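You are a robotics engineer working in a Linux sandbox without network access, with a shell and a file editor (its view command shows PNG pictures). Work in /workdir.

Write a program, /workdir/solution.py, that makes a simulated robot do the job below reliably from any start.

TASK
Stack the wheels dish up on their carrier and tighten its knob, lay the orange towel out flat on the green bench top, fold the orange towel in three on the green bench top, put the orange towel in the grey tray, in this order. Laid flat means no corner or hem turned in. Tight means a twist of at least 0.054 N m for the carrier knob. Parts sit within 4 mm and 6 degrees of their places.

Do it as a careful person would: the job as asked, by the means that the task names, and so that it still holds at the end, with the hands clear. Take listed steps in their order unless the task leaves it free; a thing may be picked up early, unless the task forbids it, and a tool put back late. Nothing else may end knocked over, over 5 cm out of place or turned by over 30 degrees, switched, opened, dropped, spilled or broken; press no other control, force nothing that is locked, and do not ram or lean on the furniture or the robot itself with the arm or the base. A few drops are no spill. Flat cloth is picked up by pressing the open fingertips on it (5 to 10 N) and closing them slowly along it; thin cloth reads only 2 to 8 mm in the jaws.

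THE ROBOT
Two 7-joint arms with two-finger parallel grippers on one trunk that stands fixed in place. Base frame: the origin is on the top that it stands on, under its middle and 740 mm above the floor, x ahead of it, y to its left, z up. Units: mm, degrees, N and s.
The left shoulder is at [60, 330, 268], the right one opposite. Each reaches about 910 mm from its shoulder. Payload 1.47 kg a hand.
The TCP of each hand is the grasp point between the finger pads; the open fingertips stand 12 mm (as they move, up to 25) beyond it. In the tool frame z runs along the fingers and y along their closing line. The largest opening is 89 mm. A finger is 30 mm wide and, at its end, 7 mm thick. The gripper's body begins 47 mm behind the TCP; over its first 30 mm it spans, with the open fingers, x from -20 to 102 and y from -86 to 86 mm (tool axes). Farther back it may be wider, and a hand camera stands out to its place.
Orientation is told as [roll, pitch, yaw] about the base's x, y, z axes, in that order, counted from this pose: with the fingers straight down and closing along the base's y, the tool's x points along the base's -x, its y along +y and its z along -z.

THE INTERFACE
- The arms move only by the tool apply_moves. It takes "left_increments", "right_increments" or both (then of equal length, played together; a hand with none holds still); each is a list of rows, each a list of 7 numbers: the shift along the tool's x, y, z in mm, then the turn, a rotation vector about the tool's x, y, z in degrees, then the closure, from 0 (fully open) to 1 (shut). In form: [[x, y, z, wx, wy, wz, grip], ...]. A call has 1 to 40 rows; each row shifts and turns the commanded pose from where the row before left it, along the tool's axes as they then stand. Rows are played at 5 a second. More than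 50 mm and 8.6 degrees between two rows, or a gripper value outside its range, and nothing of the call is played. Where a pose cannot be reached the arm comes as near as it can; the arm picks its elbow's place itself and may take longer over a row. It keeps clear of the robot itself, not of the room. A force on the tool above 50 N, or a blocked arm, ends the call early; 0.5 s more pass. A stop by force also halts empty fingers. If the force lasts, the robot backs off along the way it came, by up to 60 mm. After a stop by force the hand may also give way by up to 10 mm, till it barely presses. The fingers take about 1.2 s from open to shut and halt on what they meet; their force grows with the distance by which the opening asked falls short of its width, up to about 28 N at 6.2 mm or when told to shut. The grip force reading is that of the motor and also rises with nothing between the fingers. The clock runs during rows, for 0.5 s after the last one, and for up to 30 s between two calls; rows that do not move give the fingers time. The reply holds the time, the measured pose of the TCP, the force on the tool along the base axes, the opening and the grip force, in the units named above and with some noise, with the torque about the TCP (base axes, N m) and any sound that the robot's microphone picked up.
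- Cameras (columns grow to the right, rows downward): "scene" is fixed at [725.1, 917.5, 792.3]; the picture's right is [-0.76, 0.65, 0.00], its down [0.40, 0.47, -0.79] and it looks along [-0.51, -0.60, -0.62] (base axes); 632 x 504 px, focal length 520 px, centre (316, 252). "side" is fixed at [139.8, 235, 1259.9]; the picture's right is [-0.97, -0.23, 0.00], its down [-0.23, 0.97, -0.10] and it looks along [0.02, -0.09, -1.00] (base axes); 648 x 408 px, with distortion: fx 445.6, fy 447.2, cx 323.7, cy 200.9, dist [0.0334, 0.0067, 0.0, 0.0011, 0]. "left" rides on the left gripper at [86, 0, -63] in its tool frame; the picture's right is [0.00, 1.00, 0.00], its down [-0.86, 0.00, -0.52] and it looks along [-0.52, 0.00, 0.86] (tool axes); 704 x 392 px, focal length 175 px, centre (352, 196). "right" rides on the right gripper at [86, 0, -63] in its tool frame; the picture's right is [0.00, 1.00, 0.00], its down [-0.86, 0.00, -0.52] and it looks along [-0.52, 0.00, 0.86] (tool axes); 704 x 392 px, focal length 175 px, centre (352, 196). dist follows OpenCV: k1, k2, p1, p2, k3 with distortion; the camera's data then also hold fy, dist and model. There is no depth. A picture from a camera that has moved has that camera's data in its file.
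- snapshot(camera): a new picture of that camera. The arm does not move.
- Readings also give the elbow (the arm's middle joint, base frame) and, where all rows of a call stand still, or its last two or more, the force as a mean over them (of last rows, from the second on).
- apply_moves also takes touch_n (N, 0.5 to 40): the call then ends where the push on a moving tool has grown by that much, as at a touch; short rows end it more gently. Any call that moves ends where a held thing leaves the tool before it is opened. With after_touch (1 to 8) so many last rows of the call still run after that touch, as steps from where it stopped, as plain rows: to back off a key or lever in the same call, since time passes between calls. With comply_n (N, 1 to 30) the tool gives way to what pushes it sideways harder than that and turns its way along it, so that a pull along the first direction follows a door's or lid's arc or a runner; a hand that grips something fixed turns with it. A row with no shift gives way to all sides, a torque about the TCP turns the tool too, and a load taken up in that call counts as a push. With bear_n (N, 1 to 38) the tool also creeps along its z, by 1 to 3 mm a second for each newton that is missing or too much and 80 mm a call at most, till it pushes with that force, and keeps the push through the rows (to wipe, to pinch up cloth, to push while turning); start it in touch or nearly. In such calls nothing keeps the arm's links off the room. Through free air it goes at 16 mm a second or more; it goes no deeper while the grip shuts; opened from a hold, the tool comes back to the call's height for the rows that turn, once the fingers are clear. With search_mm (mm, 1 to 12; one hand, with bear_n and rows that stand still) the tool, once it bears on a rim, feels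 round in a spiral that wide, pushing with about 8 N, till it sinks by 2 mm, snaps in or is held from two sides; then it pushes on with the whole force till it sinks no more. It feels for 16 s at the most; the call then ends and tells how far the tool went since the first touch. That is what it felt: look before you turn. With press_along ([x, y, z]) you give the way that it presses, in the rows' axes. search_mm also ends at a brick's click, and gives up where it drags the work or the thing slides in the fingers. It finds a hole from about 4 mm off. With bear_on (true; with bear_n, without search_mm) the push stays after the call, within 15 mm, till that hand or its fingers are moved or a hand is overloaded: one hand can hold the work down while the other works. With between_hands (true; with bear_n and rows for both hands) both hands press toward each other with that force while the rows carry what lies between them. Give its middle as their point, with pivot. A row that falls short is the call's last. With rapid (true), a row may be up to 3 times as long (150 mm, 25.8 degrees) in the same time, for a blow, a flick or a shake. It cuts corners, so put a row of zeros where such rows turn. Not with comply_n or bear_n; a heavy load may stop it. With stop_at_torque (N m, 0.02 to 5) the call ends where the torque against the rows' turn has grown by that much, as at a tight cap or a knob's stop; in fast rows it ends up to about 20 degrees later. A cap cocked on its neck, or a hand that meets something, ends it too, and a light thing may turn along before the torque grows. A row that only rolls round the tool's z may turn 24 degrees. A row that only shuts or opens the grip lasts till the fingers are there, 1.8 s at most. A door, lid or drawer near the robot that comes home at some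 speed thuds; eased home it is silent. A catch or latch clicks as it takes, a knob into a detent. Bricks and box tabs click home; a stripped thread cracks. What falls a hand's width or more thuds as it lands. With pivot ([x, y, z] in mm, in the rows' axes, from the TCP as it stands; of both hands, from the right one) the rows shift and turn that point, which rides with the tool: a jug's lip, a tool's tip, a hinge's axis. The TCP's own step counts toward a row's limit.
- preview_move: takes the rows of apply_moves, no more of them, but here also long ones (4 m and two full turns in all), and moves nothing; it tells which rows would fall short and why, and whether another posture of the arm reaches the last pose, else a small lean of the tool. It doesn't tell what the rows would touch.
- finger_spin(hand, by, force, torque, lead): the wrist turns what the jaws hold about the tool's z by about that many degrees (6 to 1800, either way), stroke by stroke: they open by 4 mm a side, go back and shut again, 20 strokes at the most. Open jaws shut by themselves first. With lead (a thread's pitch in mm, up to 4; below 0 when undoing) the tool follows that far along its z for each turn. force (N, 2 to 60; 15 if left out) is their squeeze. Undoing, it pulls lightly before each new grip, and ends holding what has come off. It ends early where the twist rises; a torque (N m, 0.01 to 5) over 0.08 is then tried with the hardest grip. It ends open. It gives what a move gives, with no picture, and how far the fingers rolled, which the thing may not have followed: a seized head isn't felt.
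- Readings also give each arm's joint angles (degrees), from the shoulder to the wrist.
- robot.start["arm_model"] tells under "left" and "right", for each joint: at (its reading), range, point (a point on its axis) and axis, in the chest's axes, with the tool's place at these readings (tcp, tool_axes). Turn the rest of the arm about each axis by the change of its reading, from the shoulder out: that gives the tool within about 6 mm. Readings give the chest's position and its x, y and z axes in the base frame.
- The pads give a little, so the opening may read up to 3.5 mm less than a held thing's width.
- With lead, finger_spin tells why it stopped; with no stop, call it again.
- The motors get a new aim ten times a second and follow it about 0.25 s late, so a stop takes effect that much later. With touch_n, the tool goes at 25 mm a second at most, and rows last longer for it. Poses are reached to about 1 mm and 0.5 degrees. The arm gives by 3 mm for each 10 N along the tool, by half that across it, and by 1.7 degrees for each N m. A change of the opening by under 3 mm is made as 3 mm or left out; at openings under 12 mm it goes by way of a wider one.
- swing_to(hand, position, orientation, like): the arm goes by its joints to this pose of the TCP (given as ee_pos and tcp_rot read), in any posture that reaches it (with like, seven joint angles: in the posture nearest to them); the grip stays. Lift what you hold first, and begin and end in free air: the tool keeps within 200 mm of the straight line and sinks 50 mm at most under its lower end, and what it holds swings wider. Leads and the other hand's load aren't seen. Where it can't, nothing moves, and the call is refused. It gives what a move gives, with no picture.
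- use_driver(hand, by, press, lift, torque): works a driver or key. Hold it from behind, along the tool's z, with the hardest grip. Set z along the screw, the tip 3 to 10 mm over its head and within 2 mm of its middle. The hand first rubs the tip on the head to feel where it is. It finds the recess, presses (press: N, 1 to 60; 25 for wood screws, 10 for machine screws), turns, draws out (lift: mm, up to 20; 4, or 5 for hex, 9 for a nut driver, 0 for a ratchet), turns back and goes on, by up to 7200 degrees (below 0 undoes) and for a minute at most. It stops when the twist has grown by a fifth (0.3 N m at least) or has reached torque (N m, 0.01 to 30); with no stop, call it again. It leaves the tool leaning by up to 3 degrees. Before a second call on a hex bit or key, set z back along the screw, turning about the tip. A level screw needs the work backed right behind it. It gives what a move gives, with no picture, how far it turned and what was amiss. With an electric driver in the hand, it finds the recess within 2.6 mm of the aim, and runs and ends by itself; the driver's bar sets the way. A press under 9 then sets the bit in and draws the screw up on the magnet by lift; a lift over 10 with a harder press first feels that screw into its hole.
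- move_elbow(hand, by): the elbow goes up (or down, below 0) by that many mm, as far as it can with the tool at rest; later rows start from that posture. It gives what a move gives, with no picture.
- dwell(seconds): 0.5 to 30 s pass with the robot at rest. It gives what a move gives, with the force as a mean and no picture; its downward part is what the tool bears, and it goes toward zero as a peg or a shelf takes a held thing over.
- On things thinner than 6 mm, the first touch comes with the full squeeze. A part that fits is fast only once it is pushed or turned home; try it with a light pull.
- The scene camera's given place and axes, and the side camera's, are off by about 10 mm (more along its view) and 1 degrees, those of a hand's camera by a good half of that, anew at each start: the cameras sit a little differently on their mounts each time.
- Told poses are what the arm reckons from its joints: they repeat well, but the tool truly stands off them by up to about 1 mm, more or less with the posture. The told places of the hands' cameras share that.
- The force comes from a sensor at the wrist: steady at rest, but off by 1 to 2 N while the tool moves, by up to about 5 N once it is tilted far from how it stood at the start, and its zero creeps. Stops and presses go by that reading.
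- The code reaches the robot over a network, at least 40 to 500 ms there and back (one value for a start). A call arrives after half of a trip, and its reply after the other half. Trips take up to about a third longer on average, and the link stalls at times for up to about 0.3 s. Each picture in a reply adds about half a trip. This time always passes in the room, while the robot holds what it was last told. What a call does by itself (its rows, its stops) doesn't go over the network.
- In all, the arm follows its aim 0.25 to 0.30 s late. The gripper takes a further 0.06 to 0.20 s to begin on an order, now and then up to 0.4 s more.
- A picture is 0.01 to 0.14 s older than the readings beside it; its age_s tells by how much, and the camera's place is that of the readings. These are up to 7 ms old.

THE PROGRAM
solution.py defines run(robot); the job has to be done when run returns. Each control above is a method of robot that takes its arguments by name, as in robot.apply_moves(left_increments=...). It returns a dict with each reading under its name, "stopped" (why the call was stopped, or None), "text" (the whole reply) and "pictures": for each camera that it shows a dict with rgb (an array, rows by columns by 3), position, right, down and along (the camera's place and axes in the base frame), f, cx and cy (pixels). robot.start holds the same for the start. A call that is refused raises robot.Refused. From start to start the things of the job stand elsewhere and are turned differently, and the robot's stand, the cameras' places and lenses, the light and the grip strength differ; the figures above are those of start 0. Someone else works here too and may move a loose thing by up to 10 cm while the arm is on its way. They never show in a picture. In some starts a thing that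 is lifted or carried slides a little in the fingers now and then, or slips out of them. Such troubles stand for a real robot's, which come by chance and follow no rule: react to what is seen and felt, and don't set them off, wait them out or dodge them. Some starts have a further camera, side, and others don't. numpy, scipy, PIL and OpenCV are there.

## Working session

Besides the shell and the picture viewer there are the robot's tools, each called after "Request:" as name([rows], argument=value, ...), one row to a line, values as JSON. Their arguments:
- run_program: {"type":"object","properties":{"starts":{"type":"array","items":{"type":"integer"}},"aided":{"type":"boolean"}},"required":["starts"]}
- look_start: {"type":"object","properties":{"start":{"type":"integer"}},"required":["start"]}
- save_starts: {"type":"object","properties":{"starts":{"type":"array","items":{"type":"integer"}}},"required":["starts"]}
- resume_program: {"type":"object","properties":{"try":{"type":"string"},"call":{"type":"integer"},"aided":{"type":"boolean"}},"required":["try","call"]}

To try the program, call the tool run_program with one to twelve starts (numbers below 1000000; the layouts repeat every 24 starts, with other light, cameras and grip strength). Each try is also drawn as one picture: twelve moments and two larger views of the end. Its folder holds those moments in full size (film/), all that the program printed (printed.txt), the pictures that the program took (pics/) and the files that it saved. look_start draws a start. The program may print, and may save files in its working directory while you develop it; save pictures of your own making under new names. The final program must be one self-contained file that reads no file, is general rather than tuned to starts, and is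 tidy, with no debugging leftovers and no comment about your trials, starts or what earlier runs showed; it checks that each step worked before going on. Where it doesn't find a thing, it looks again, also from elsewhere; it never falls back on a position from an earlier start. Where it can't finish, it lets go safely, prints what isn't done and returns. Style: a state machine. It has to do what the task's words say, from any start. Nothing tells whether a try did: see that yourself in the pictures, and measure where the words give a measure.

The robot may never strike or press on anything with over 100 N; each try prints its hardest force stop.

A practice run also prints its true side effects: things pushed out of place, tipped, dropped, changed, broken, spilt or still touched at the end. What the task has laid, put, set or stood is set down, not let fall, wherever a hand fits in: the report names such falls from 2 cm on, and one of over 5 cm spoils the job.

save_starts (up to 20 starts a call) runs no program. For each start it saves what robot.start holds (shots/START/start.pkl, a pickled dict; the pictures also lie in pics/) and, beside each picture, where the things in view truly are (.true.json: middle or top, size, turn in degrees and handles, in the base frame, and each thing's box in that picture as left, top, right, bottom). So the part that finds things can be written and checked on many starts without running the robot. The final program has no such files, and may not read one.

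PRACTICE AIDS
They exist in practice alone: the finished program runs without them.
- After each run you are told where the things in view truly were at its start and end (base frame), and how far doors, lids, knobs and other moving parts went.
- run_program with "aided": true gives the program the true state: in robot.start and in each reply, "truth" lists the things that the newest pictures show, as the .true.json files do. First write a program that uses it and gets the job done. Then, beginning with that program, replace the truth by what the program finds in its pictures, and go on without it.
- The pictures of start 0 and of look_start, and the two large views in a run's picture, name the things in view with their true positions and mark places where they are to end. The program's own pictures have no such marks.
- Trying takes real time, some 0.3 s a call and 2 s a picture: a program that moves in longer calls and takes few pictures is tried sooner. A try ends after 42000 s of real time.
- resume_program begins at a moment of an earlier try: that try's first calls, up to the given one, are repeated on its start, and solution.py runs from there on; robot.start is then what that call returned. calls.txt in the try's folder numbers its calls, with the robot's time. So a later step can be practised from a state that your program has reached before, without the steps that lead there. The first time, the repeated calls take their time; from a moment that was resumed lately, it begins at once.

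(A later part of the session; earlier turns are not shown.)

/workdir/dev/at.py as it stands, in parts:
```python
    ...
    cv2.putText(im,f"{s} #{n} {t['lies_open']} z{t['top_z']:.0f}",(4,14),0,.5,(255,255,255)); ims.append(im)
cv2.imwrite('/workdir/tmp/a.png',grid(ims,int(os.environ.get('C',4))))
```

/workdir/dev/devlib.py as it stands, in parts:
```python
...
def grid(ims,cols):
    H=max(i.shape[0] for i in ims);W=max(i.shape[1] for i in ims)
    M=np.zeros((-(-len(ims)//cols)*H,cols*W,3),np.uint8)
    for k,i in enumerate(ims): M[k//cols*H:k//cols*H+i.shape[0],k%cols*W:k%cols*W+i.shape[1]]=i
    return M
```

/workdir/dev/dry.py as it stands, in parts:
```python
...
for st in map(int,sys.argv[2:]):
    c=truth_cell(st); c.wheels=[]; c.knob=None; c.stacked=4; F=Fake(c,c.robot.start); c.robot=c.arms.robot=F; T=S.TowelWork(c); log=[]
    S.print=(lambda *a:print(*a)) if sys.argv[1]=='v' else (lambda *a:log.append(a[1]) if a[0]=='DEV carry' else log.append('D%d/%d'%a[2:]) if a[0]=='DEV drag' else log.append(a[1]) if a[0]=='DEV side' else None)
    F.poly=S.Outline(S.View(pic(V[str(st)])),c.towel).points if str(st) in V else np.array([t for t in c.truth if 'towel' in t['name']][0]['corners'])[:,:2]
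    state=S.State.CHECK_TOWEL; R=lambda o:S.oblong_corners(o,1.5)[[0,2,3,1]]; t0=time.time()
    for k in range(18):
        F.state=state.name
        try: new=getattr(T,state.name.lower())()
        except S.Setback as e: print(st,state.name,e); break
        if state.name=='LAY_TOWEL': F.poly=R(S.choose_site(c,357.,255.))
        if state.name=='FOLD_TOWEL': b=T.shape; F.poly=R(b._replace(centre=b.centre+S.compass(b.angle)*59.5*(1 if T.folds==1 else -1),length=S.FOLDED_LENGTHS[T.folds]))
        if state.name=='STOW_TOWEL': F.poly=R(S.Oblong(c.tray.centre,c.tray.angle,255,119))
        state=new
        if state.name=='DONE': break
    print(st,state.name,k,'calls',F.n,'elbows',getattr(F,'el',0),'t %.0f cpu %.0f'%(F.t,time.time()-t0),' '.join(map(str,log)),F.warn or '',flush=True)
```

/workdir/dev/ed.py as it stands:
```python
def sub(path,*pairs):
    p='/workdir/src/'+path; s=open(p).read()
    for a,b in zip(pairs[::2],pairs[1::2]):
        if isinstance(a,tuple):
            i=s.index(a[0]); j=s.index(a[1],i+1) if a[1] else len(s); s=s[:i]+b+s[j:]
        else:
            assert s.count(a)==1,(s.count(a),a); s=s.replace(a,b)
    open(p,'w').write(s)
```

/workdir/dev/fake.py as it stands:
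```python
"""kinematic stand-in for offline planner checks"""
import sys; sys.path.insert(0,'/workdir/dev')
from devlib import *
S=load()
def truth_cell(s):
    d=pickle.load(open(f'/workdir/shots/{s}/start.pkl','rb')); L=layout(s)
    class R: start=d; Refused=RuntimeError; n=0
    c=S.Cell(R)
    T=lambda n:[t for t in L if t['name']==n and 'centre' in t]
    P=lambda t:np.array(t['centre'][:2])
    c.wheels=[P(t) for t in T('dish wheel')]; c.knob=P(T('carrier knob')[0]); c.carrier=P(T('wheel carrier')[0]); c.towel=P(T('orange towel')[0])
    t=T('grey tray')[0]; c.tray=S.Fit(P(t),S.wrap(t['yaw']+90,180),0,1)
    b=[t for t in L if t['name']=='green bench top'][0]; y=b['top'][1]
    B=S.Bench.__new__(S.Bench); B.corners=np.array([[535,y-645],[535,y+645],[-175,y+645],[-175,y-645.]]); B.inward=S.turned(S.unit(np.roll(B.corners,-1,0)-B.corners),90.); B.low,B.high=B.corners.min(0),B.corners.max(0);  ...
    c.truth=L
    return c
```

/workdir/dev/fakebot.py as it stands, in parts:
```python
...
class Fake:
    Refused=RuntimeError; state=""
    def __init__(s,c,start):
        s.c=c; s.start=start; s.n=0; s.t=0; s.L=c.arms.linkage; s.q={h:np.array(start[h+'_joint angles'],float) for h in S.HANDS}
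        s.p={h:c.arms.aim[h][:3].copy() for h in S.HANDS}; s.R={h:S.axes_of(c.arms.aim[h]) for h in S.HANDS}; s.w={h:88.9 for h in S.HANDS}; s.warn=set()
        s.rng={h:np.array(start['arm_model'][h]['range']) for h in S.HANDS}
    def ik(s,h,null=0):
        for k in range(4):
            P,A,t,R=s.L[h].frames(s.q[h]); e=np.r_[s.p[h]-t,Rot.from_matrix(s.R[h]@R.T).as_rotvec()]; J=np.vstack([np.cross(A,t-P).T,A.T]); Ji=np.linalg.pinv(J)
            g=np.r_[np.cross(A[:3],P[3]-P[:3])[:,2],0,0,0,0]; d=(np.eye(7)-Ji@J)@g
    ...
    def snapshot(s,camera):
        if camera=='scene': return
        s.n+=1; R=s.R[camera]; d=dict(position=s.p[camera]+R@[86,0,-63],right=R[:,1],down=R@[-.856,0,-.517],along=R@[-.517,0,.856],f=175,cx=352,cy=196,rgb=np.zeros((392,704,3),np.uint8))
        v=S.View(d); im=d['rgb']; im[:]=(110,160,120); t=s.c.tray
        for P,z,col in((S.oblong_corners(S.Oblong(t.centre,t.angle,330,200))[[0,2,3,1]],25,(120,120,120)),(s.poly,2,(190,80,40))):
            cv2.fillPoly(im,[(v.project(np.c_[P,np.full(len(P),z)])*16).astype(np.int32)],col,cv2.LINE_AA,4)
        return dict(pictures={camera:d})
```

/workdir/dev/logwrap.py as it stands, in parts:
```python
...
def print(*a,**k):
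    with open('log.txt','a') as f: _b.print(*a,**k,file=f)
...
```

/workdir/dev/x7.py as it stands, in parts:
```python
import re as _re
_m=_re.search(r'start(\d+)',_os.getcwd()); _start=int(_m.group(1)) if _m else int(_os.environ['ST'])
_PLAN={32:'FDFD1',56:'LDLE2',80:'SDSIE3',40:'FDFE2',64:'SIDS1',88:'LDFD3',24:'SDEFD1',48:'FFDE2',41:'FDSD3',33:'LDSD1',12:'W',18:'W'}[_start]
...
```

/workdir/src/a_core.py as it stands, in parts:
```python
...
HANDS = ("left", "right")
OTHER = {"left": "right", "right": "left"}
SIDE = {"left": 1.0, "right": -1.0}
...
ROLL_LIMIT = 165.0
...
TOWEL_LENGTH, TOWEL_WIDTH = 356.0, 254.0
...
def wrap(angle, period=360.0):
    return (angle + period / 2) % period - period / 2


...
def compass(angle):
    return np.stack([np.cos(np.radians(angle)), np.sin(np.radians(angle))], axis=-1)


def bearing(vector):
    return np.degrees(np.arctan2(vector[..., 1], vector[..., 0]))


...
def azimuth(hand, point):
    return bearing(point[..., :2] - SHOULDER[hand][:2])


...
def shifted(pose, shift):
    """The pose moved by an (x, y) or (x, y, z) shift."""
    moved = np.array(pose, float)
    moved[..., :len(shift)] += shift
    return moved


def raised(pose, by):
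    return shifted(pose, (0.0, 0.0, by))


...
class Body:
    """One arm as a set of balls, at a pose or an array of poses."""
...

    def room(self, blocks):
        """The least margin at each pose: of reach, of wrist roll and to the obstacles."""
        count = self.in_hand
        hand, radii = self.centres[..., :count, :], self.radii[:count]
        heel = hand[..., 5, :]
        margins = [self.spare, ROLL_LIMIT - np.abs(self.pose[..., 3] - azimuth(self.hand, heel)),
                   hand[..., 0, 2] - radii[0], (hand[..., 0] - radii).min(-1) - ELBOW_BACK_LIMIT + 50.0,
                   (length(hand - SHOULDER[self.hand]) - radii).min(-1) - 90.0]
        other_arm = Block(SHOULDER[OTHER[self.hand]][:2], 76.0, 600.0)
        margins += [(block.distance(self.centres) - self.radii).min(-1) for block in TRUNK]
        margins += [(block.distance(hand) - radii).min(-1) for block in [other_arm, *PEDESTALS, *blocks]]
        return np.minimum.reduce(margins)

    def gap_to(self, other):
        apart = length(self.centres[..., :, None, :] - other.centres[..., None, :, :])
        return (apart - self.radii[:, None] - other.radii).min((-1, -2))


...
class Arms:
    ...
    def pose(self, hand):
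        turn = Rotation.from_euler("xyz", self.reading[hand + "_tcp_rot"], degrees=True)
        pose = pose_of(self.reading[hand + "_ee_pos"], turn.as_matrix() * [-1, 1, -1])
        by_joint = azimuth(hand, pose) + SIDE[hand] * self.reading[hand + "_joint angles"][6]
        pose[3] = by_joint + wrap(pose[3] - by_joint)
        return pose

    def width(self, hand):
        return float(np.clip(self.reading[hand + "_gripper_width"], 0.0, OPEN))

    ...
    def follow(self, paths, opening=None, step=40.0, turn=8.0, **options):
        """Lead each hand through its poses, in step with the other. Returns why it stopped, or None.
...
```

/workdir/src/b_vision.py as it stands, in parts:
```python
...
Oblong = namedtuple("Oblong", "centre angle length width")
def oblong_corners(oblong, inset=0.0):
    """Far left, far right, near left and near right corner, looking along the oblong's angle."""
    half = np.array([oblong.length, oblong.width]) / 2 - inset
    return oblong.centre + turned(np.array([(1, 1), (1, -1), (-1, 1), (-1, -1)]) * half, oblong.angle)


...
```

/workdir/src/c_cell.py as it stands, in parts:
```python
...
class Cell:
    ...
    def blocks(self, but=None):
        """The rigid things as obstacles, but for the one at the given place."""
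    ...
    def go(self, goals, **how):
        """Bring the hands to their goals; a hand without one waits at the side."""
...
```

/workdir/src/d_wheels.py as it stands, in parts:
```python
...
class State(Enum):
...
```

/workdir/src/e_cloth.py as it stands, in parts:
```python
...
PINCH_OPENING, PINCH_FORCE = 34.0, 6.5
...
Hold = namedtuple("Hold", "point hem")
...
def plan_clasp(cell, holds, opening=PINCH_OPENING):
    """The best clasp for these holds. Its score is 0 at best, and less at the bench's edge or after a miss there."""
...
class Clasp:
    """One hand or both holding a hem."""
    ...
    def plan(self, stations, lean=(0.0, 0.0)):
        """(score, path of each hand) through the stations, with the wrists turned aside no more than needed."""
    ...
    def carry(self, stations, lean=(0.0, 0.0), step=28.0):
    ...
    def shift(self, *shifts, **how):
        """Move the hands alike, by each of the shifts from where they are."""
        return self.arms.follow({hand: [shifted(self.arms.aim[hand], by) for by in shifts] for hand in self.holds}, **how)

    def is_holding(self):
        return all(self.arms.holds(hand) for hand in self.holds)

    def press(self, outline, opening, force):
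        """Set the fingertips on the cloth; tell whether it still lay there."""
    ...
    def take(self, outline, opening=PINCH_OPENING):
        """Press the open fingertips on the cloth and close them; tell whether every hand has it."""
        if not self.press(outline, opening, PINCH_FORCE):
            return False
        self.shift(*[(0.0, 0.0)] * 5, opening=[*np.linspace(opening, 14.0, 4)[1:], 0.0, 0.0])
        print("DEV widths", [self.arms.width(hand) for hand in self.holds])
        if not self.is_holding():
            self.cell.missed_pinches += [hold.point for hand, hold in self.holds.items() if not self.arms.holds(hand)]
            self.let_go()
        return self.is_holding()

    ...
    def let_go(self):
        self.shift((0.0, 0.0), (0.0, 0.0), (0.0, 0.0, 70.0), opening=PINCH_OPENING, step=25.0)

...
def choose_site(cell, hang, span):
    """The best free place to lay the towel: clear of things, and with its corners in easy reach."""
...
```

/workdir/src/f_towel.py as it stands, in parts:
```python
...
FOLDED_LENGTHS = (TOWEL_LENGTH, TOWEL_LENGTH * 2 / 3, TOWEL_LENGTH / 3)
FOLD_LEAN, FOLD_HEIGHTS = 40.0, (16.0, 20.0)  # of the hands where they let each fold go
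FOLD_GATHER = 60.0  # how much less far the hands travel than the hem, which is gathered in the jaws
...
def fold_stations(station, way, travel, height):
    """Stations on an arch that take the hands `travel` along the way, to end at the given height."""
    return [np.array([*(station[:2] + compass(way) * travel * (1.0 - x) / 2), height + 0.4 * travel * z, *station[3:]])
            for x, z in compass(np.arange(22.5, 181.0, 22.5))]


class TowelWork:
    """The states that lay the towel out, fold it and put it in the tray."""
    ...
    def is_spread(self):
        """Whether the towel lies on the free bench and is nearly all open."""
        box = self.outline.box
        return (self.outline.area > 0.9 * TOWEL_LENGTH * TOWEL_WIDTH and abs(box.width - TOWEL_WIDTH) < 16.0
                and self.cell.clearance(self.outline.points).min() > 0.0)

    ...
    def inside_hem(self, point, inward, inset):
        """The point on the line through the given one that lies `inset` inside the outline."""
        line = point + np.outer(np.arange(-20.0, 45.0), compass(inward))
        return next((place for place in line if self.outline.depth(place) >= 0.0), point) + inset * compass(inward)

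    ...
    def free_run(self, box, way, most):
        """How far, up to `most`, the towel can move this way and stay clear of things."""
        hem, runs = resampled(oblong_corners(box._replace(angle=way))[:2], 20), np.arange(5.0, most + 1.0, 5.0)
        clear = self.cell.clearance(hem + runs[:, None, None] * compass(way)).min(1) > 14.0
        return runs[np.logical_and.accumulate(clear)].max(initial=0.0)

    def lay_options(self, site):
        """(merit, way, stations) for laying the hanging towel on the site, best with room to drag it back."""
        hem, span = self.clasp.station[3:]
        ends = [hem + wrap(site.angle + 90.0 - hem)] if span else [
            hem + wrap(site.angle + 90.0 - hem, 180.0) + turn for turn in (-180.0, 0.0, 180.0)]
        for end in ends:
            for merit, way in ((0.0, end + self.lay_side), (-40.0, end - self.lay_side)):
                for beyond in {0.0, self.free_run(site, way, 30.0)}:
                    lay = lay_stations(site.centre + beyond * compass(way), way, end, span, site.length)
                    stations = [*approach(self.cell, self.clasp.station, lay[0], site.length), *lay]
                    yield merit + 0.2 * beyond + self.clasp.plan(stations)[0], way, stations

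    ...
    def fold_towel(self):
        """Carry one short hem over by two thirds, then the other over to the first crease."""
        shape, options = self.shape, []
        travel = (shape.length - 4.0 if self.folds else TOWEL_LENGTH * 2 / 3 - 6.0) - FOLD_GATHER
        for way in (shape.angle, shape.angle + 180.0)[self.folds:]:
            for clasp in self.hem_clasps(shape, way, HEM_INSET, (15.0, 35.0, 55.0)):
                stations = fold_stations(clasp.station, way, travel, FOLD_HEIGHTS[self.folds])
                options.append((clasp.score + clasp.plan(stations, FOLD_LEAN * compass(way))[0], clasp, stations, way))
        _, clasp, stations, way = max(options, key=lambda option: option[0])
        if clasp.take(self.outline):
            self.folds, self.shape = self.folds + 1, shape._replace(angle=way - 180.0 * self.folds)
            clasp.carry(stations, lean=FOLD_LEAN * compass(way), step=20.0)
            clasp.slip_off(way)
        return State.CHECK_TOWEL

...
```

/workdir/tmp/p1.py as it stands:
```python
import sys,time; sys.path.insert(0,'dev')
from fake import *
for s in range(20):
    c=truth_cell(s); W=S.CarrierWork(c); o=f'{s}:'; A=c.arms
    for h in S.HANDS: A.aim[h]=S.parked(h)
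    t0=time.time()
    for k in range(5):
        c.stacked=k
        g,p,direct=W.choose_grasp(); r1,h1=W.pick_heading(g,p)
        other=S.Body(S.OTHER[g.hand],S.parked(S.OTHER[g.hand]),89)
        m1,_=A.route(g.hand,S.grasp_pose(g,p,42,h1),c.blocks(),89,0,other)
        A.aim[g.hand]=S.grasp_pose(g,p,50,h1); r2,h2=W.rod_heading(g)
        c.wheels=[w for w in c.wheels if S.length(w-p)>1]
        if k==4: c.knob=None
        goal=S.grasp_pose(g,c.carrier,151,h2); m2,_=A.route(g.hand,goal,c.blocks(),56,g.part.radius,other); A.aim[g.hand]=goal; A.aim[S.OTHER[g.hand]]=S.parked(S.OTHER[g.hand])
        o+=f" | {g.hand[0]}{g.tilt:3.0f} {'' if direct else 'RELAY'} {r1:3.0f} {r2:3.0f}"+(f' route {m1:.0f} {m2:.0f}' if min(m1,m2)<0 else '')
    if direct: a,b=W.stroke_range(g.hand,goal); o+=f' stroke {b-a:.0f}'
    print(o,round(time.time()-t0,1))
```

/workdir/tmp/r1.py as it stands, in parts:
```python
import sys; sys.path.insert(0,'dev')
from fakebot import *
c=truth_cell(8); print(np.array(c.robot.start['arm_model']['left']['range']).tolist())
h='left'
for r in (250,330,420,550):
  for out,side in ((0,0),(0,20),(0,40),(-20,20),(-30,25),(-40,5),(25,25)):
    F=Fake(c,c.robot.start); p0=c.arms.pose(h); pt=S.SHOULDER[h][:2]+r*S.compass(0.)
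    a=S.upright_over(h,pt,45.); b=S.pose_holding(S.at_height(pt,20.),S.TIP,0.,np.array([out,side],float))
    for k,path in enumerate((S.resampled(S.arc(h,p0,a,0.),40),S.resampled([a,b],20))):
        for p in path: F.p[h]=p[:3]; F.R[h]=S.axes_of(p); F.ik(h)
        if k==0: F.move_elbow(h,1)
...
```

```bash
cd /workdir; sed -i 's/    Refused=RuntimeError$/    Refused=RuntimeError; state=""/' dev/fakebot.py; python3 tmp/r1.py
```

```text
[[-175.0, 175.0], [-116.0, 118.0], [-175.0, 175.0], [-3.0, 181.0], [-175.0, 175.0], [-95.0, 178.0], [-175.0, 175.0]]
250 0 0 J567 [-9.9 27.3  6.6] dJ7 7 | lifted [-2.7 27.   1.8] dJ7 2
250 0 20 J567 [ 13.1  31.4 -27.8] dJ7 -7 | lifted [ 29.5  34.5 -39.2] dJ7 -19
250 0 40 J567 [ 43.4  52.8 -65.3] dJ7 -30 | lifted [ 43.5  52.8 -65.3] dJ7 -30
250 -20 20 J567 [  0.1   8.2 -32.9] dJ7 -3 | lifted [ 67.1  18.2 -73. ] dJ7 -43
250 -30 25 J567 [ -2.    1.6 -51.7] dJ7 -8 | lifted [ 17.4   1.7 -61.9] dJ7 -19
250 -40 5 J567 [-18.5 -88.5  -2.2] dJ7 14 | lifted [-14.2 -85.3 -13.3] dJ7 3
250 25 25 J567 [ 23.6  62.  -33.5] dJ7 -16 | lifted [ 22.2  61.4 -32.2] dJ7 -15
330 0 0 J567 [-6.3 26.4  4.5] dJ7 5 | lifted [-5.4 26.4  3.9] dJ7 4
330 0 20 J567 [ 34.6  35.6 -39.7] dJ7 -24 | lifted [ 34.6  35.6 -39.7] dJ7 -24
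330 0 40 J567 [ 56.2  62.4 -67.5] dJ7 -39 | lifted [ 50.5  56.8 -63.5] dJ7 -35
330 -20 20 J567 [ 24.7   1.4 -41.6] dJ7 -20 | lifted [ 75.1  15.5 -78.1] dJ7 -57
330 -30 25 J567 [ 15.5 -10.7 -50.3] dJ7 -21 | lifted [-17.4 -10.8 -27. ] dJ7 2
330 -40 5 J567 [-17.6 -61.7   5.5] dJ7 14 | lifted [-13.5 -60.5  -0.2] dJ7 8
330 25 25 J567 [ 32.1  70.4 -36.4] dJ7 -22 | lifted [ 21.9  65.6 -28.1] dJ7 -14
420 0 0 J567 [12.3 31.1 -9. ] dJ7 -9 | lifted [ 6.3 30.6 -4.7] dJ7 -5
420 0 20 J567 [ 40.4  42.5 -40.6] dJ7 -28 | lifted [ 35.4  40.2 -37.2] dJ7 -25
420 0 40 J567 [ 54.5  62.6 -59.2] dJ7 -36 | lifted [ 47.6  56.9 -54.9] dJ7 -32
420 -20 20 J567 [ 76.8  23.9 -75. ] dJ7 -59 | lifted [ 76.2  23.3 -74.7] dJ7 -59
420 -30 25 J567 [  99.9   30.7 -101.2] dJ7 -80 | lifted [  99.8   30.2 -101.3] dJ7 -80
420 -40 5 J567 [ 159.9   16.7 -156.6] dJ7 -151 | lifted [ 160.3   16.5 -157.3] dJ7 -152
420 25 25 J567 [ 31.5  76.9 -31. ] dJ7 -19 | lifted [ 19.8  72.1 -22.4] dJ7 -11
550 0 0 J567 [ 8.8 41.7 -6. ] dJ7 -6 | lifted [ 0.7 41.3 -0.5] dJ7 -0
550 0 20 J567 [ 28.4  48.3 -27.4] dJ7 -18 | lifted [ 26.1  47.6 -26. ] dJ7 -16
550 0 40 J567 [ 41.4  61.4 -41.8] dJ7 -24 | lifted [ 42.9  62.3 -42.7] dJ7 -25
550 -20 20 J567 [ 51.3  20.2 -52.3] dJ7 -41 | lifted [ 56.7  22.9 -55.7] dJ7 -44
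550 -30 25 J567 [ 78.8  15.2 -84.1] dJ7 -69 | lifted [ 87.3  25.4 -86.3] dJ7 -71
550 -40 5 J567 [ 16.1 -30.5 -26.2] dJ7 -23 | lifted [ -9.5 -29.9   2.9] dJ7 6
550 25 25 J567 [ 21.8  89.3 -16.3] dJ7 -7 | lifted [ 18.5  88.6 -14.6] dJ7 -5
```

```bash
cd /workdir; python3 - <<'E'
import sys; sys.path.insert(0,'dev')
from ed import sub
sub('a_core.py','''        heel = hand[..., 5, :]
        margins = [self.spare, ROLL_LIMIT - np.abs(self.pose[..., 3] - azimuth(self.hand, heel)),
''','''        margins = [self.spare, ROLL_LIMIT - np.abs(self.roll()),
''','''    def room(self, blocks):''','''    def roll(self):
        """About how far the last joint is turned; a sideways lean turns it, the more so with an inward one."""
        ahead, lean = azimuth(self.hand, self.centres[..., 5, :]), self.pose[..., 4:]
        outward, sideways = (lean * compass(ahead)).sum(-1), (lean * compass(ahead + 90.0)).sum(-1)
        return self.pose[..., 3] - ahead - sideways * np.clip(1.0 - 0.05 * outward, 0.7, 2.5)

    def room(self, blocks):''')
E
cat > tmp/s2.py <<'E'
import sys; sys.path.insert(0,'dev')
from fake import *
ims=[]
for s in range(20):
    c=truth_cell(s); c.wheels=[]; c.knob=None; c.stacked=4; T=S.TowelWork(c); site=S.choose_site(c,356.,254.)
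    runs=[T.free_run(site,site.angle+k,80.) for k in (0,180)]
    im=np.full((200,330,3),255,np.uint8); P=lambda p:(int(165-p[1]/4),int(150-p[0]/4))
    cv2.polylines(im,[np.array([P(p) for p in c.bench.corners])],True,(0,150,0))
    for o,col in ((site,(0,100,255)),(S.Oblong(c.tray.centre,c.tray.angle,330,200),(120,120,120))): cv2.fillPoly(im,[np.array([P(p) for p in S.oblong_corners(o)[[0,2,3,1]]])],col)
    for p,r in ((c.carrier,45),((0,0),55),((60,330),64),((60,-330),64)): cv2.circle(im,P(p),r//4,(0,0,0) if r==45 else (200,150,150),-1)
    cv2.putText(im,f'{s} {runs[0]:.0f}+{runs[1]:.0f}',(5,190),0,.5,(0,0,200)); ims.append(im)
cv2.imwrite('tmp/a.png',grid(ims,4))
E
python3 tmp/s2.py; python3 tmp/p1.py | cut -c1-130
```

```text
0: | l 22   34  30 | l 22   32  74 | l  0   28  52 | l 11   56  86 | l  0   73  52 stroke 306 0.6
1: | l 22   28  48 | l 22   30  74 | l  0   76  77 | l 11   21 111 | l 32 RELAY  16 126 0.6
2: | l 22   34  48 | l 22   34  74 | l 11   30 122 | r 22   21 106 | r  0   25  89 stroke 306 0.7
3: | l 22   26  33 | l 22   34  29 | l  0   67  50 | l  0   76  53 | r  0   13  38 stroke 312 0.7
4: | r 22   34  24 | r 22   34  74 | r  0   42  75 | r 22   19 126 | r  0   73  95 stroke 306 0.6
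5: | l 22   24  48 | l 22   22  44 | l 11   25 122 | l 22   34 126 | l 32 RELAY  16 134 0.7
6: | r 22   24  34 | r 22   31  74 | r  0   62  68 | r  0   73  68 | r  0   55  68 stroke 312 0.7
7: | l 22   34  48 | l 22   26  74 | l  0   70 111 | l  0   33 111 | l  0   73 111 stroke 312 0.7
8: | l 22   34  48 | l 22   33  74 | l 22   26 100 | l 22   23 126 | r  0   32  13 stroke 324 0.7
9: | l 22   26  48 | l 22   34  74 | l  0   75  31 | l  0   76  31 | l  0   70  31 stroke 306 0.6
10: | l 22   26  24 | l 22   34  49 | l 11   22 122 | l 22   22 112 | l  0   73  87 stroke 312 0.7
11: | l 22   34  48 | l 22   32  48 | l  0   28  50 | l  0   49  50 | l  0   73  51 stroke 306 0.6
12: | l 22   34  45 | l 22   28  40 | l 11   56  25 | l 11   56  25 | l  0   72  11 stroke 102 0.6
13: | l 22   34  48 | l 22   34  74 | l  0   27  82 | l 11   25 127 | l  0   71 154 stroke 306 0.7
14: | l 22   28  48 | l 22   25  74 | l  0   76  47 | l 22   13  87 | l  0   73  46 stroke 306 0.6
15: | l 22   26  48 | l 22   34  74 | l 11   32 107 | r 22   28  26 | r  0   73  69 stroke 306 0.7
16: | l 22   30  32 | l 22   30  55 | l  0   27  60 | l 11   25  96 | l  0   30  61 stroke 312 0.7
17: | l 22   30  25 | l 22   34  25 | l 11   46  24 | l 22   19  25 | r  0   19  76 stroke 312 0.6
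18: | l 22   22  24 | l 22   34  24 | l 22   34  24 | l 22   34  24 | l 22 RELAY  20  25 0.6
19: | l 22   34  48 | l 22   31  60 | l  0   69  42 | r 22   17  94 route 2 -2 | r  0   26  86 stroke 306 0.8
```

View /workdir/tmp/a.png

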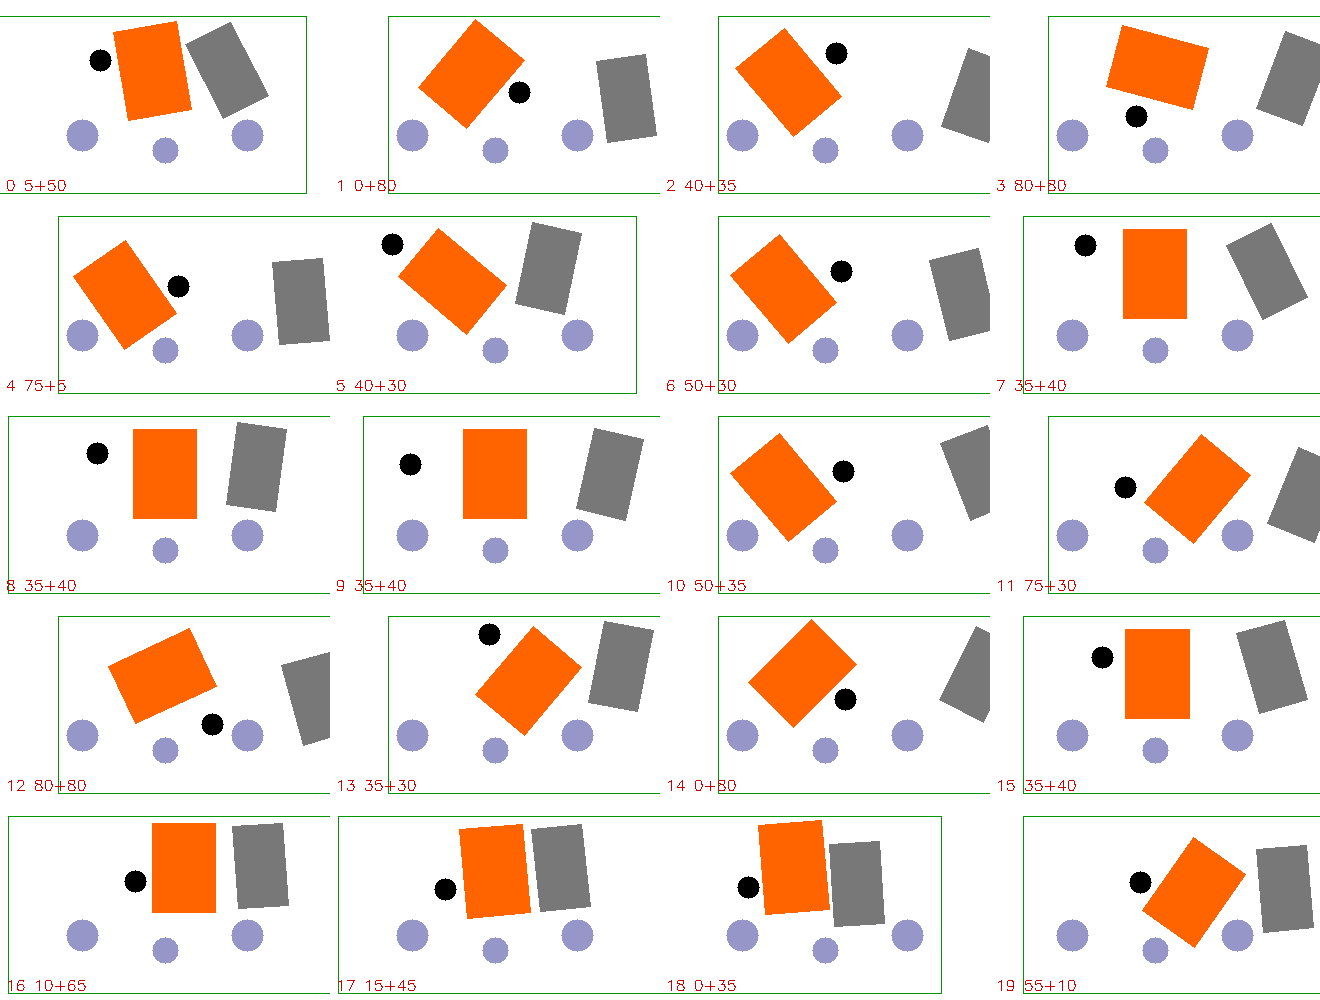

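```bash
cd /workdir; python3 - <<'E'
import sys; sys.path.insert(0,'dev')
from ed import sub
sub('f_towel.py','''                for beyond in {0.0, self.free_run(site, way, 30.0)}:
''','''                for beyond in {0.0, self.free_run(site, way, 45.0 - self.free_run(site, way + 180.0, 25.0))}:
''',"        if clasp.take(self.outline):\n            self.folds,","        print(\"DEV fold\", round(way), round(clasp.score), round(clasp.station[4]), round(travel))\n        if clasp.take(self.outline):\n            self.folds,")
s=open('dev/dry.py').read()
s=s.replace("else log.append(a[1]) if a[0]=='DEV side'","else log.append('F%d/%d/%d'%a[1:4]) if a[0]=='DEV fold' else log.append(a[1]) if a[0]=='DEV side'").replace("V=json","S.FOLD_LEAN=float(os.environ.get('LEAN',S.FOLD_LEAN))\nV=json")
open('dev/dry.py','w').write(s)
E
cat > dev/dryall.sh <<'E'
#!/bin/bash
cd /workdir
(timeout 550 python3 dev/dry.py q 0 1 2 3 4 5 6 7 8 9 > tmp/d1.txt 2>&1 &  timeout 550 python3 dev/dry.py q 10 11 12 13 14 15 16 17 18 19 > tmp/d2.txt 2>&1; wait); cat tmp/d1.txt tmp/d2.txt | sed 's/_TOWEL//g' | cut -c1-260
E
chmod +x dev/dryall.sh; dev/dryall.sh
```

```text
0 DONE 11 calls 73 elbows 9 t 129 cpu 24 -2.2 same -0.8 D45/-7 F190/0/225 -3.6 F370/-7/229 -2.0 0.0 0.0 {'right unreachable FOLD', 'right joint7 FOLD'}
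1 DONE 11 calls 86 elbows 13 t 150 cpu 22 -1.5 same -2.3 D15/-10 F140/-4/225 -1.1 F320/-13/211 -1.6 -0.5 0.0 {'right joint7 LAY', 'left joint4 FOLD', 'left joint4 CHECK'}
2 DONE 11 calls 82 elbows 10 t 162 cpu 23 -3.5 same -1.3 D35/-7 F220/0/224 -4.6 F400/-9/228 -3.8 -0.8 -3.7 {'right joint7 FOLD'}
3 FOLD an arm fell short with the towel
3 FOLD 6 calls 41 elbows 2 t 83 cpu 22 -1.4 same -2.2 D45/0 F255/0/224 -0.9 {'right joint5 FOLD', 'left joint7 LAY', 'right joint7 FOLD', 'left joint1 FOLD'}
4 DONE 10 calls 74 elbows 12 t 135 cpu 25 -3.8 same -3.0 D5/-14 F215/-1/224 -5.7 F395/-14/227 -4.6 -0.6 0.0 {'left joint7 LAY', 'swing STOW'}
5 DONE 11 calls 84 elbows 11 t 152 cpu 26 -1.1 same -1.5 D30/-3 F230/0/223 -3.6 F410/-3/227 -4.2 0.0 0.0 {'right joint3 CHECK', 'right joint1 FOLD', 'right unreachable FOLD', 'right joint4 CHECK', 'right unreachable CHECK', 'right joint1 CHECK', 'left joint7 L
6 DONE 11 calls 101 elbows 19 t 170 cpu 29 -2.5 same -1.4 D45/0 F220/0/225 -5.2 F400/-10/228 -5.0 -0.4 0.0 {'swing STOW', 'right joint7 FOLD'}
7 DONE 11 calls 66 elbows 5 t 125 cpu 21 -0.8 same -2.5 D35/0 F180/0/224 -3.4 F360/-6/218 -0.6 -0.1 0.0 {'right joint7 LAY'}
8 DONE 11 calls 64 elbows 4 t 126 cpu 25 0.0 same -0.4 D40/-6 F180/0/224 -3.4 F360/-6/218 -0.6 0.0 0.0 
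9 DONE 11 calls 68 elbows 5 t 135 cpu 22 -1.4 same -2.4 D35/0 F180/0/225 -3.4 F360/-6/221 -0.6 -0.2 0.0 {'left joint7 LAY', 'right joint7 FOLD'}
10 DONE 11 calls 83 elbows 10 t 163 cpu 30 -1.4 same -2.9 D35/-13 F220/0/223 -4.1 F400/-13/227 -1.7 -0.2 0.0 {'left joint7 LAY', 'right joint7 FOLD'}
11 DONE 11 calls 79 elbows 9 t 156 cpu 23 -2.2 same -5.2 D45/0 F145/0/225 -4.4 F325/-22/188 -3.4 -0.6 0.0 {'left unreachable FOLD', 'left joint7 FOLD', 'left joint4 CHECK', 'left joint4 STOW', 'left joint7 LAY'}
12 DONE 11 calls 84 elbows 11 t 151 cpu 24 -0.2 same -1.9 D45/-3 F115/-4/225 -0.9 F295/-3/220 -2.3 -0.4 0.0 {'right joint7 LAY'}
13 CHECK the left arm fell short of its goal
13 CHECK 7 calls 48 elbows 4 t 92 cpu 17 -2.9 same -1.9 D35/0 F140/0/223 -3.6 {'left joint5 CHECK', 'left joint7 CHECK'}
14 DONE 10 calls 69 elbows 12 t 129 cpu 21 -1.1 same -2.3 D10/-6 F135/-4/224 -1.5 F315/-12/172 -2.8 -0.2 0.0 {'left unreachable FOLD', 'right joint7 LAY'}
15 DONE 11 calls 65 elbows 4 t 125 cpu 20 -1.9 same -0.5 D40/-6 F180/0/224 -3.4 F360/-9/227 -1.9 0.0 0.0 {'right joint7 FOLD'}
16 DONE 11 calls 73 elbows 7 t 130 cpu 24 -1.2 same -0.5 D40/-14 F180/0/222 -3.5 F360/-13/226 -0.8 0.0 0.0 
17 DONE 11 calls 66 elbows 3 t 131 cpu 20 -0.1 same -3.2 D15/0 F185/0/223 -2.8 F365/-6/219 -0.9 0.0 0.0 {'right joint4 FOLD', 'right joint7 LAY'}
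18 DONE 10 calls 62 elbows 9 t 111 cpu 19 -0.8 same -2.5 D10/-16 F185/0/224 -3.9 F365/-16/218 -1.2 0.0 0.0 {'right joint7 LAY'}
19 DONE 10 calls 69 elbows 10 t 121 cpu 25 -0.7 same -1.4 D10/-13 F145/0/224 -5.5 F325/-9/228 -4.6 -0.7 0.0 {'left joint1 CHECK', 'left joint1 FOLD', 'left joint3 STOW', 'left joint1 STOW'}
```

```bash
cd /workdir; python3 - <<'E'
import sys; sys.path.insert(0,'dev')
from ed import sub
sub('a_core.py','ROLL_LIMIT - np.abs(self.roll()),','ROLL_LIMIT - self.roll(),',
'"""About how far the last joint is turned;','"""How far the last joint may be turned;',
'        return self.pose[..., 3] - ahead - sideways * np.clip(1.0 - 0.05 * outward, 0.7, 2.5)\n','''        upright = self.pose[..., 3] - ahead
        return np.maximum(np.abs(upright), np.abs(upright - sideways * np.clip(1.0 - 0.05 * outward, 0.7, 2.5)))
''')
sub('f_towel.py','height + 0.4 * travel * z','height + 0.34 * travel * z','FOLD_LEAN, FOLD_HEIGHTS = 40.0, (16.0, 20.0)','FOLD_LEAN, FOLD_HEIGHTS = 0.0, (10.0, 17.0)')
E
cat > dev/x8.py <<'E'
import re as _re, time as _tm
_m=_re.search(r'start(\d+)',_os.getcwd()); _start=int(_m.group(1)) if _m else int(_os.environ['ST'])
_T0=_tm.time(); _min=lambda:(_tm.time()-_T0)/60
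#   opening, inset, margin, alpha, g, lean, heights, ease
_V={'0':(34.,12.,15.,0.,29.,0.,(10.,17.),13.),'1':(28.,7.,15.,0.,21.,0.,(10.,17.),13.),'2':(34.,12.,15.,0.,29.,32.,(14.,20.),16.),
    '3':(34.,3.,12.,90.,15.,0.,(8.,15.),30.),'4':(34.,10.,10.,45.,22.,0.,(10.,17.),16.),'5':(24.,4.,15.,0.,16.,0.,(10.,17.),13.)}
_PLAN={18:'134',17:'203',0:'315',3:'430',1:'541',2:'143',4:'354',6:'415',7:'231',9:'523',14:'013',15:'342'}.get(_start%24,'134')
BUNDLE_OPENING=(70.,50.,80.)[list((18,17,0,3,1,2,4,6,7,9,14,15,_start%24)).index(_start%24)%3]
_S=dict(cycle=0,miss=0,since=None)
def _pics(c):
    for h in c.holds: c.cell.robot.snapshot(camera=h)
def _fold(self):
    key=_PLAN[min(_S['cycle'],2)] if _S['miss']<2 else '0'
    opening,inset,margin,alpha,g,lean,heights,ease=_V[key]
    shape,options,arms=self.shape,[],self.arms
    travel=(shape.length-4.0 if self.folds else TOWEL_LENGTH*2/3-6.0)-2*g-4
    for way in (shape.angle,shape.angle+180.0)[self.folds:]:
        middle=shape.centre-compass(way)*shape.length/2
        for hem in (hem for hem in (wrap(way+90.0),wrap(way-90.0)) if abs(wrap(hem-90.0))<110.0):
          for extra in ((0.,20.,40.) if alpha==0 else (0.,)):
            holds,inw={},{}
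            for h in HANDS:
                out=hem+90-90*SIDE[h]
                p=self.inside_hem(middle+compass(way)*18+compass(out)*shape.width/2,out+180,margin+extra)
                inw[h]=compass(way)*math.cos(math.radians(alpha))-compass(out)*math.sin(math.radians(alpha))
                holds[h]=Hold(self.inside_hem(p-compass(way)*18,way,inset),hem+wrap(bearing(inw[h])+90-hem,180.0))
            c=plan_clasp(self.cell,holds,opening); c.to_hem={h:c.poses[h][3]-c.station[3] for h in HANDS}; c.inw=inw
            st=fold_stations(c.station,way,travel,heights[self.folds])
            options.append((c.score-0.3*extra+c.plan(st,lean*compass(way))[0],c,way))
    _,c,way=max(options,key=lambda o:o[0])
    print("DEV fold",round(way),round(c.score),round(c.station[4]),round(travel),'V'+key,self.folds,[round(wrap(c.poses[h][3]-c.holds[h].hem,180.)) for h in HANDS])
    if not c.press(self.outline,opening,PINCH_FORCE): return State.CHECK_TOWEL
    _pics(c)
    ops=[*np.linspace(opening,14.0,4)[1:],0.0,0.0]
    arms.follow({h:[shifted(arms.aim[h],c.inw[h]*(opening-max(o,2.))/2*(key!='0')) for o in ops] for h in HANDS},opening=ops)
    print("DEV widths",[arms.width(h) for h in HANDS])
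    if not c.is_holding():
        _pics(c); _S['miss']+=1; c.let_go(); return State.CHECK_TOWEL
    _S['miss']=0
    c=Clasp(self.cell,c.holds,dict(arms.aim)); c.to_hem={h:c.poses[h][3]-c.station[3] for h in HANDS}
    self.folds,self.shape=self.folds+1,shape._replace(angle=way-180.0*self.folds); _S['folded']=True
    c.carry(fold_stations(c.station,way,travel,heights[self.folds-1]),lean=lean*compass(way),step=20.0)
    print("DEV widths",[arms.width(h) for h in HANDS])
    _pics(c); self.cell.robot.snapshot(camera='scene')
    c.shift((0.0,0.0),(0.0,0.0),40.0*compass(way),(*(45.0*compass(way)),70.0),opening=ease,step=(9.0,9.0,9.0,25.0))
    return State.CHECK_TOWEL
TowelWork.fold_towel=_fold
_chk=TowelWork.check_towel
def _check(self):
    if _S['since'] is None: _S['since']=_min()
    s=_chk(self)
    if _min()>108: return State.DONE
    if s is State.STOW_TOWEL and _S['cycle']<2 and _min()<68: s=State.LIFT_TOWEL; self.folds=0
    if s is State.LIFT_TOWEL and _S.pop('folded',0): _S['cycle']+=1; _S['since']=_min(); self.lifts=0; self.cell.missed_pinches=[]
    elif s in (State.LIFT_TOWEL,State.SMOOTH_TOWEL) and self.is_spread() and self.drags and _min()-_S['since']>33: print('DEV forced'); s=State.FOLD_TOWEL
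    return s
TowelWork.check_towel=_check
_ct=TowelWork.check_tray
def _tray(self):
    _ct(self); cell=self.cell; cell.robot.snapshot(camera='scene')
    print("DEV PAT_TOWEL",cell.robot.n,cell.arms.reading["clock"])
    c=max((plan_clasp(cell,{h:Hold(self.outline.box.centre,cell.tray.angle+90)},80.) for h in HANDS),key=lambda c:c.score)
    cell.go({h:raised(p,75.) for h,p in c.poses.items()},opening=80.); c.shift((0,0,-80.),step=5.,touch_n=4.); c.shift((0,0,70.),step=20.)
    _ct(self); cell.robot.snapshot(camera='scene')
    return State.DONE
TowelWork.check_tray=_tray
E
python3 - <<'E'
s=open('/workdir/dev/dry.py').read()
s=s.replace("    c=truth_cell(st);","    if 'X' in os.environ:\n        for k,v in KEEP.items(): setattr(S.TowelWork,k,v)\n        os.environ['ST']=str(st); S._os=os; exec(open(os.environ['X']).read(),S.__dict__)\n    c=truth_cell(st);").replace("V=json","KEEP={k:v for k,v in vars(S.TowelWork).items() if callable(v)}\nV=json").replace("range(18)","range(40)")
open('/workdir/dev/dry.py','w').write(s)
E
(X=dev/x8.py timeout 550 python3 dev/dry.py q 18 17 0 3 1 2 > tmp/d1.txt 2>&1 & X=dev/x8.py timeout 550 python3 dev/dry.py q 4 6 7 9 14 15 > tmp/d2.txt 2>&1; wait); cat tmp/d1.txt tmp/d2.txt | sed 's/_TOWEL//g' | cut -c1-400
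```

```text
18 CHECK 39 calls 230 elbows 28 t 384 cpu 102 -1.2 same -3.1 D10/-16 F185/0/222 -0.9 F365/-18/225 -0.4 0.0 same -1.0 D45/-16 F185/-3/227 -0.5 F365/-24/224 -0.6 0.0 same -1.0 D5/0 0.0 same -0.9 D5/0 0.0 same -1.0 D5/0 0.0 same -1.0 D5/0 0.0 same -1.0 D5/0 0.0 same -1.0 
17 DONE 29 calls 200 elbows 10 t 337 cpu 62 -0.1 same -4.5 D15/0 F185/0/220 -3.1 F365/-6/217 -1.0 0.0 same -0.5 D45/-3 F185/0/222 -0.3 F365/-4/218 -0.3 0.0 same -0.5 D45/-3 F185/-6/229 0.0 F365/-5/222 0.0 0.0 0.0 
0 DONE 27 calls 174 elbows 14 t 280 cpu 57 -2.2 same -0.9 D45/-7 F190/-4/229 0.0 F370/-9/227 -0.1 0.0 same -0.7 D10/-3 F190/0/221 -0.3 F370/-7/226 -0.2 0.0 same -0.7 D10/-3 F190/0/221 -0.2 F370/-7/226 -0.2 0.0 0.0 {'left joint1 FOLD', 'left joint1 CHECK', 'left joint3 LAY', 'left joint1 CHECK_TRAY', 'left joint1 LIFT', 'left joint3 FOLD', 'left joint1 LAY', 'left joint3 LIFT', 'left joint1 STOW', 
3 CHECK there is no clear way for the arm
3 CHECK 27 calls 185 elbows 9 t 315 cpu 65 -1.4 same -3.6 D45/0 F255/0/232 -1.2 F435/-3/220 0.0 0.0 same -0.5 D45/-3 F255/0/228 -0.9 F435/-1/224 0.0 0.0 same -0.5 D45/-3 F75/0/223 -0.5 F255/0/218 -1.5 
1 DONE 27 calls 185 elbows 13 t 317 cpu 56 -1.5 same -3.1 D15/-10 F140/-4/222 0.0 F320/-16/219 -0.7 0.0 same -1.9 D0/-4 F140/-4/232 0.0 F320/-13/216 -0.2 0.0 same -1.9 D0/-4 F140/-4/222 0.0 F320/-16/219 -0.7 -0.5 0.0 {'right unreachable FOLD', 'right joint1 STOW', 'right joint1 CHECK_TRAY', 'right joint3 STOW', 'right joint3 CHECK_TRAY'}
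2 DONE 29 calls 234 elbows 25 t 370 cpu 59 -3.5 same -1.4 D35/-7 F220/0/222 -3.2 F400/-6/226 -3.0 -1.7 same -0.6 D35/-8 F220/-4/232 -1.9 F400/-15/229 -1.2 -1.7 same -0.6 D35/-8 F220/0/228 -1.6 F400/-8/223 -1.2 -1.1 -3.9 
4 CHECK there is no clear way for the arm
4 CHECK 6 calls 40 elbows 6 t 65 cpu 17 -3.8 same -3.4 D5/-14 F215/-3/228 -2.6 
6 DONE 29 calls 254 elbows 34 t 407 cpu 65 -2.5 same -1.4 D45/0 F220/-4/232 -3.2 F400/-22/228 -1.5 -2.6 same -1.1 D30/-13 F220/0/222 -3.2 F400/-9/226 -3.9 -2.7 same -1.1 D30/-13 F220/0/222 -3.3 F400/-8/226 -3.9 -0.4 0.0 {'swing STOW'}
7 DONE 29 calls 193 elbows 10 t 326 cpu 60 -0.8 same -3.6 D35/0 F180/0/223 -3.4 F360/-6/218 -0.7 0.0 same -0.4 D35/0 F180/-6/229 0.0 F360/-5/224 0.0 0.0 same -0.5 D40/-6 F180/0/222 0.0 F360/-6/216 0.0 -0.1 0.0 {'left joint3 STOW', 'left joint3 CHECK', 'left joint1 FOLD', 'left joint1 LAY', 'left joint1 STOW', 'left joint3 FOLD', 'left joint1 CHECK', 'left joint3 LAY', 'left joint1 SMOOTH', 'left j
9 DONE 29 calls 195 elbows 10 t 337 cpu 55 -1.4 same -3.8 D35/0 F180/0/222 0.0 F360/-8/221 0.0 0.0 same -0.5 D40/-6 F180/0/223 -3.4 F360/-6/218 -0.7 0.0 same -0.4 D35/0 F180/-6/229 0.0 F360/-5/223 0.0 -0.2 0.0 
14 DONE 26 calls 152 elbows 6 t 282 cpu 56 -1.1 same -3.5 D10/-6 F135/-4/222 0.0 F315/-12/211 -0.5 0.0 same -1.4 D0/-4 F135/-4/221 0.0 F315/-12/215 -1.1 0.0 same -1.4 D0/-4 F135/0/227 -0.1 F315/-9/224 -0.2 -0.2 0.0 
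15 DONE 29 calls 183 elbows 6 t 316 cpu 56 -1.9 same -0.5 D40/-6 F180/-5/228 0.0 F360/-3/224 0.0 0.0 same -0.3 D35/0 F0/-5/239 -0.5 F180/-7/227 -0.6 0.0 same -0.3 D35/0 F180/0/222 -3.5 F360/-9/224 -1.1 0.0 0.0 
```

```bash
cd /workdir; python3 - <<'E'
s=open('/workdir/dev/dry.py').read()
if 'WHY' not in s:
    s=s.replace("except S.Setback as e: print(st,state.name,e); break","""except S.Setback as e:
            print(st,state.name,e); tb=e.__traceback__
            while tb.tb_next: tb=tb.tb_next
            L=tb.tb_frame.f_locals
            if 'late' in L:
                print('WHY',c.arms.aim,L['goals'],{h:round(v[0]) for h,v in L['late'].items()},{h:round(v[0]) for h,v in L.get('early',{}).items()})
                for h,v in {**L['late'],**L.get('early',{})}.items(): b=S.Body(h,v[1],L['wide'][h]); print(h,b.room(c.blocks()).round(),b.gap_to(L['now'][S.OTHER[h]]).round())
            break""")
open('/workdir/dev/dry.py','w').write(s)
E
(X=dev/x8.py timeout 550 python3 dev/dry.py v 18 > tmp/d1.txt 2>&1 & X=dev/x8.py timeout 550 python3 dev/dry.py q 4 3 > tmp/d2.txt 2>&1; wait); grep -A3 'DEV side' tmp/d1.txt | head -22; cut -c1-500 tmp/d2.txt
```

```text
DEV side same 5
DEV carry -3.1 [480. 138.   4.  95. 229.]
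DEV outline [330. 124.   5. 356. 254.  99.] True
DEV flat [248. 251.] [0. 0.] [352. 352.] 185
--
DEV side same 5
DEV carry -1.0 [480. 138.   4.  95. 227.]
DEV tray moved Fit(centre=array([ 264., -128.]), angle=4.0, grown=0, share=1) Fit(centre=array([ 265.1, -144. ]), angle=np.float64(3.9151121197867913), grown=np.float64(1.514173967861849), share=np.float64(0.75))
DEV outline [330. 125.   5. 355. 253.  98.] True
--
DEV side same 5
DEV carry -1.0 [480. 129.   4.  95. 227.]
DEV outline [325. 115.   5. 356. 254.  98.] True
DEV flat [229. 251.] [0. 0.] [352. 353.] 185
--
DEV side same 5
DEV carry -0.9 [480. 129.   4.  95. 226.]
DEV outline [325. 114.   5. 356. 254.  98.] True
DEV flat [231. 251.] [0. 0.] [353. 353.] 185
--
DEV side same 5
DEV carry -1.0 [480. 129.   4.  95. 227.]
4 CHECK_TOWEL there is no clear way for the arm
WHY {'left': array([108. , 190.7, 100.2,  35. ,   0. , -24. ]), 'right': array([220.3,  40.1, 102.3, 200. ,   0. ,   0. ])} {'left': array([358.7, 639.3, 240. ,  46. ,   0. ,   0. ]), 'right': array([260.2, 159.6, 245. , 127.8,   0. ,   0. ])} {'left': -66, 'right': 2} {'left': -14, 'right': -13}
left [ 38.  13.  -1.   2.   7.  33.  46.  41.  47.  62.  84. 100. 114. 127. 137. 142.] [ 25.  24.  33.  43.  43.  10.   7.  23.  70. 135. 151. 140. 134. 133. 138. 138.]
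right [ 3. 17. 40. 48. 56. 63. 58. 58. 60. 62. 70.] [25. 24. -5. -9. -4. 25. 34. 41. 43. 23.  4.]
4 CHECK_TOWEL 6 calls 40 elbows 6 t 65 cpu 16 -3.8 same -3.4 D5/-14 F215/-3/228 -2.6 
3 CHECK_TOWEL there is no clear way for the arm
WHY {'left': array([423. , -86.8, 111.3, -15. ,   0. ,   0. ]), 'right': array([212.3, -30.2, 111.3, 190. ,   0. ,   0. ])} {'right': array([ 358.7, -639.3,  240. ,  -46. ,    0. ,    0. ]), 'left': array([ 345.7,   46.1,  245. , -104.8,    0. ,    0. ])} {'right': -12, 'left': 93} {'left': 10, 'right': -10}
right [ 38.  38.  38.  49.  59.  45.  34.  30.  35.  49.  62.  81. 103. 124. 142.] [ 22.  17.  19.  12.  16.   3.  23.  28.  41.  98. 176. 223. 240. 235. 232.]
left [131. 131. 125. 143. 124. 105.] [22. 37. 51. 64. 34. 35.]
3 CHECK_TOWEL 27 calls 185 elbows 9 t 315 cpu 61 -1.4 same -3.6 D45/0 F255/0/232 -1.2 F435/-3/220 0.0 0.0 same -0.5 D45/-3 F255/0/228 -0.9 F435/-1/224 0.0 0.0 same -0.5 D45/-3 F75/0/223 -0.5 F255/0/218 -1.5 
```

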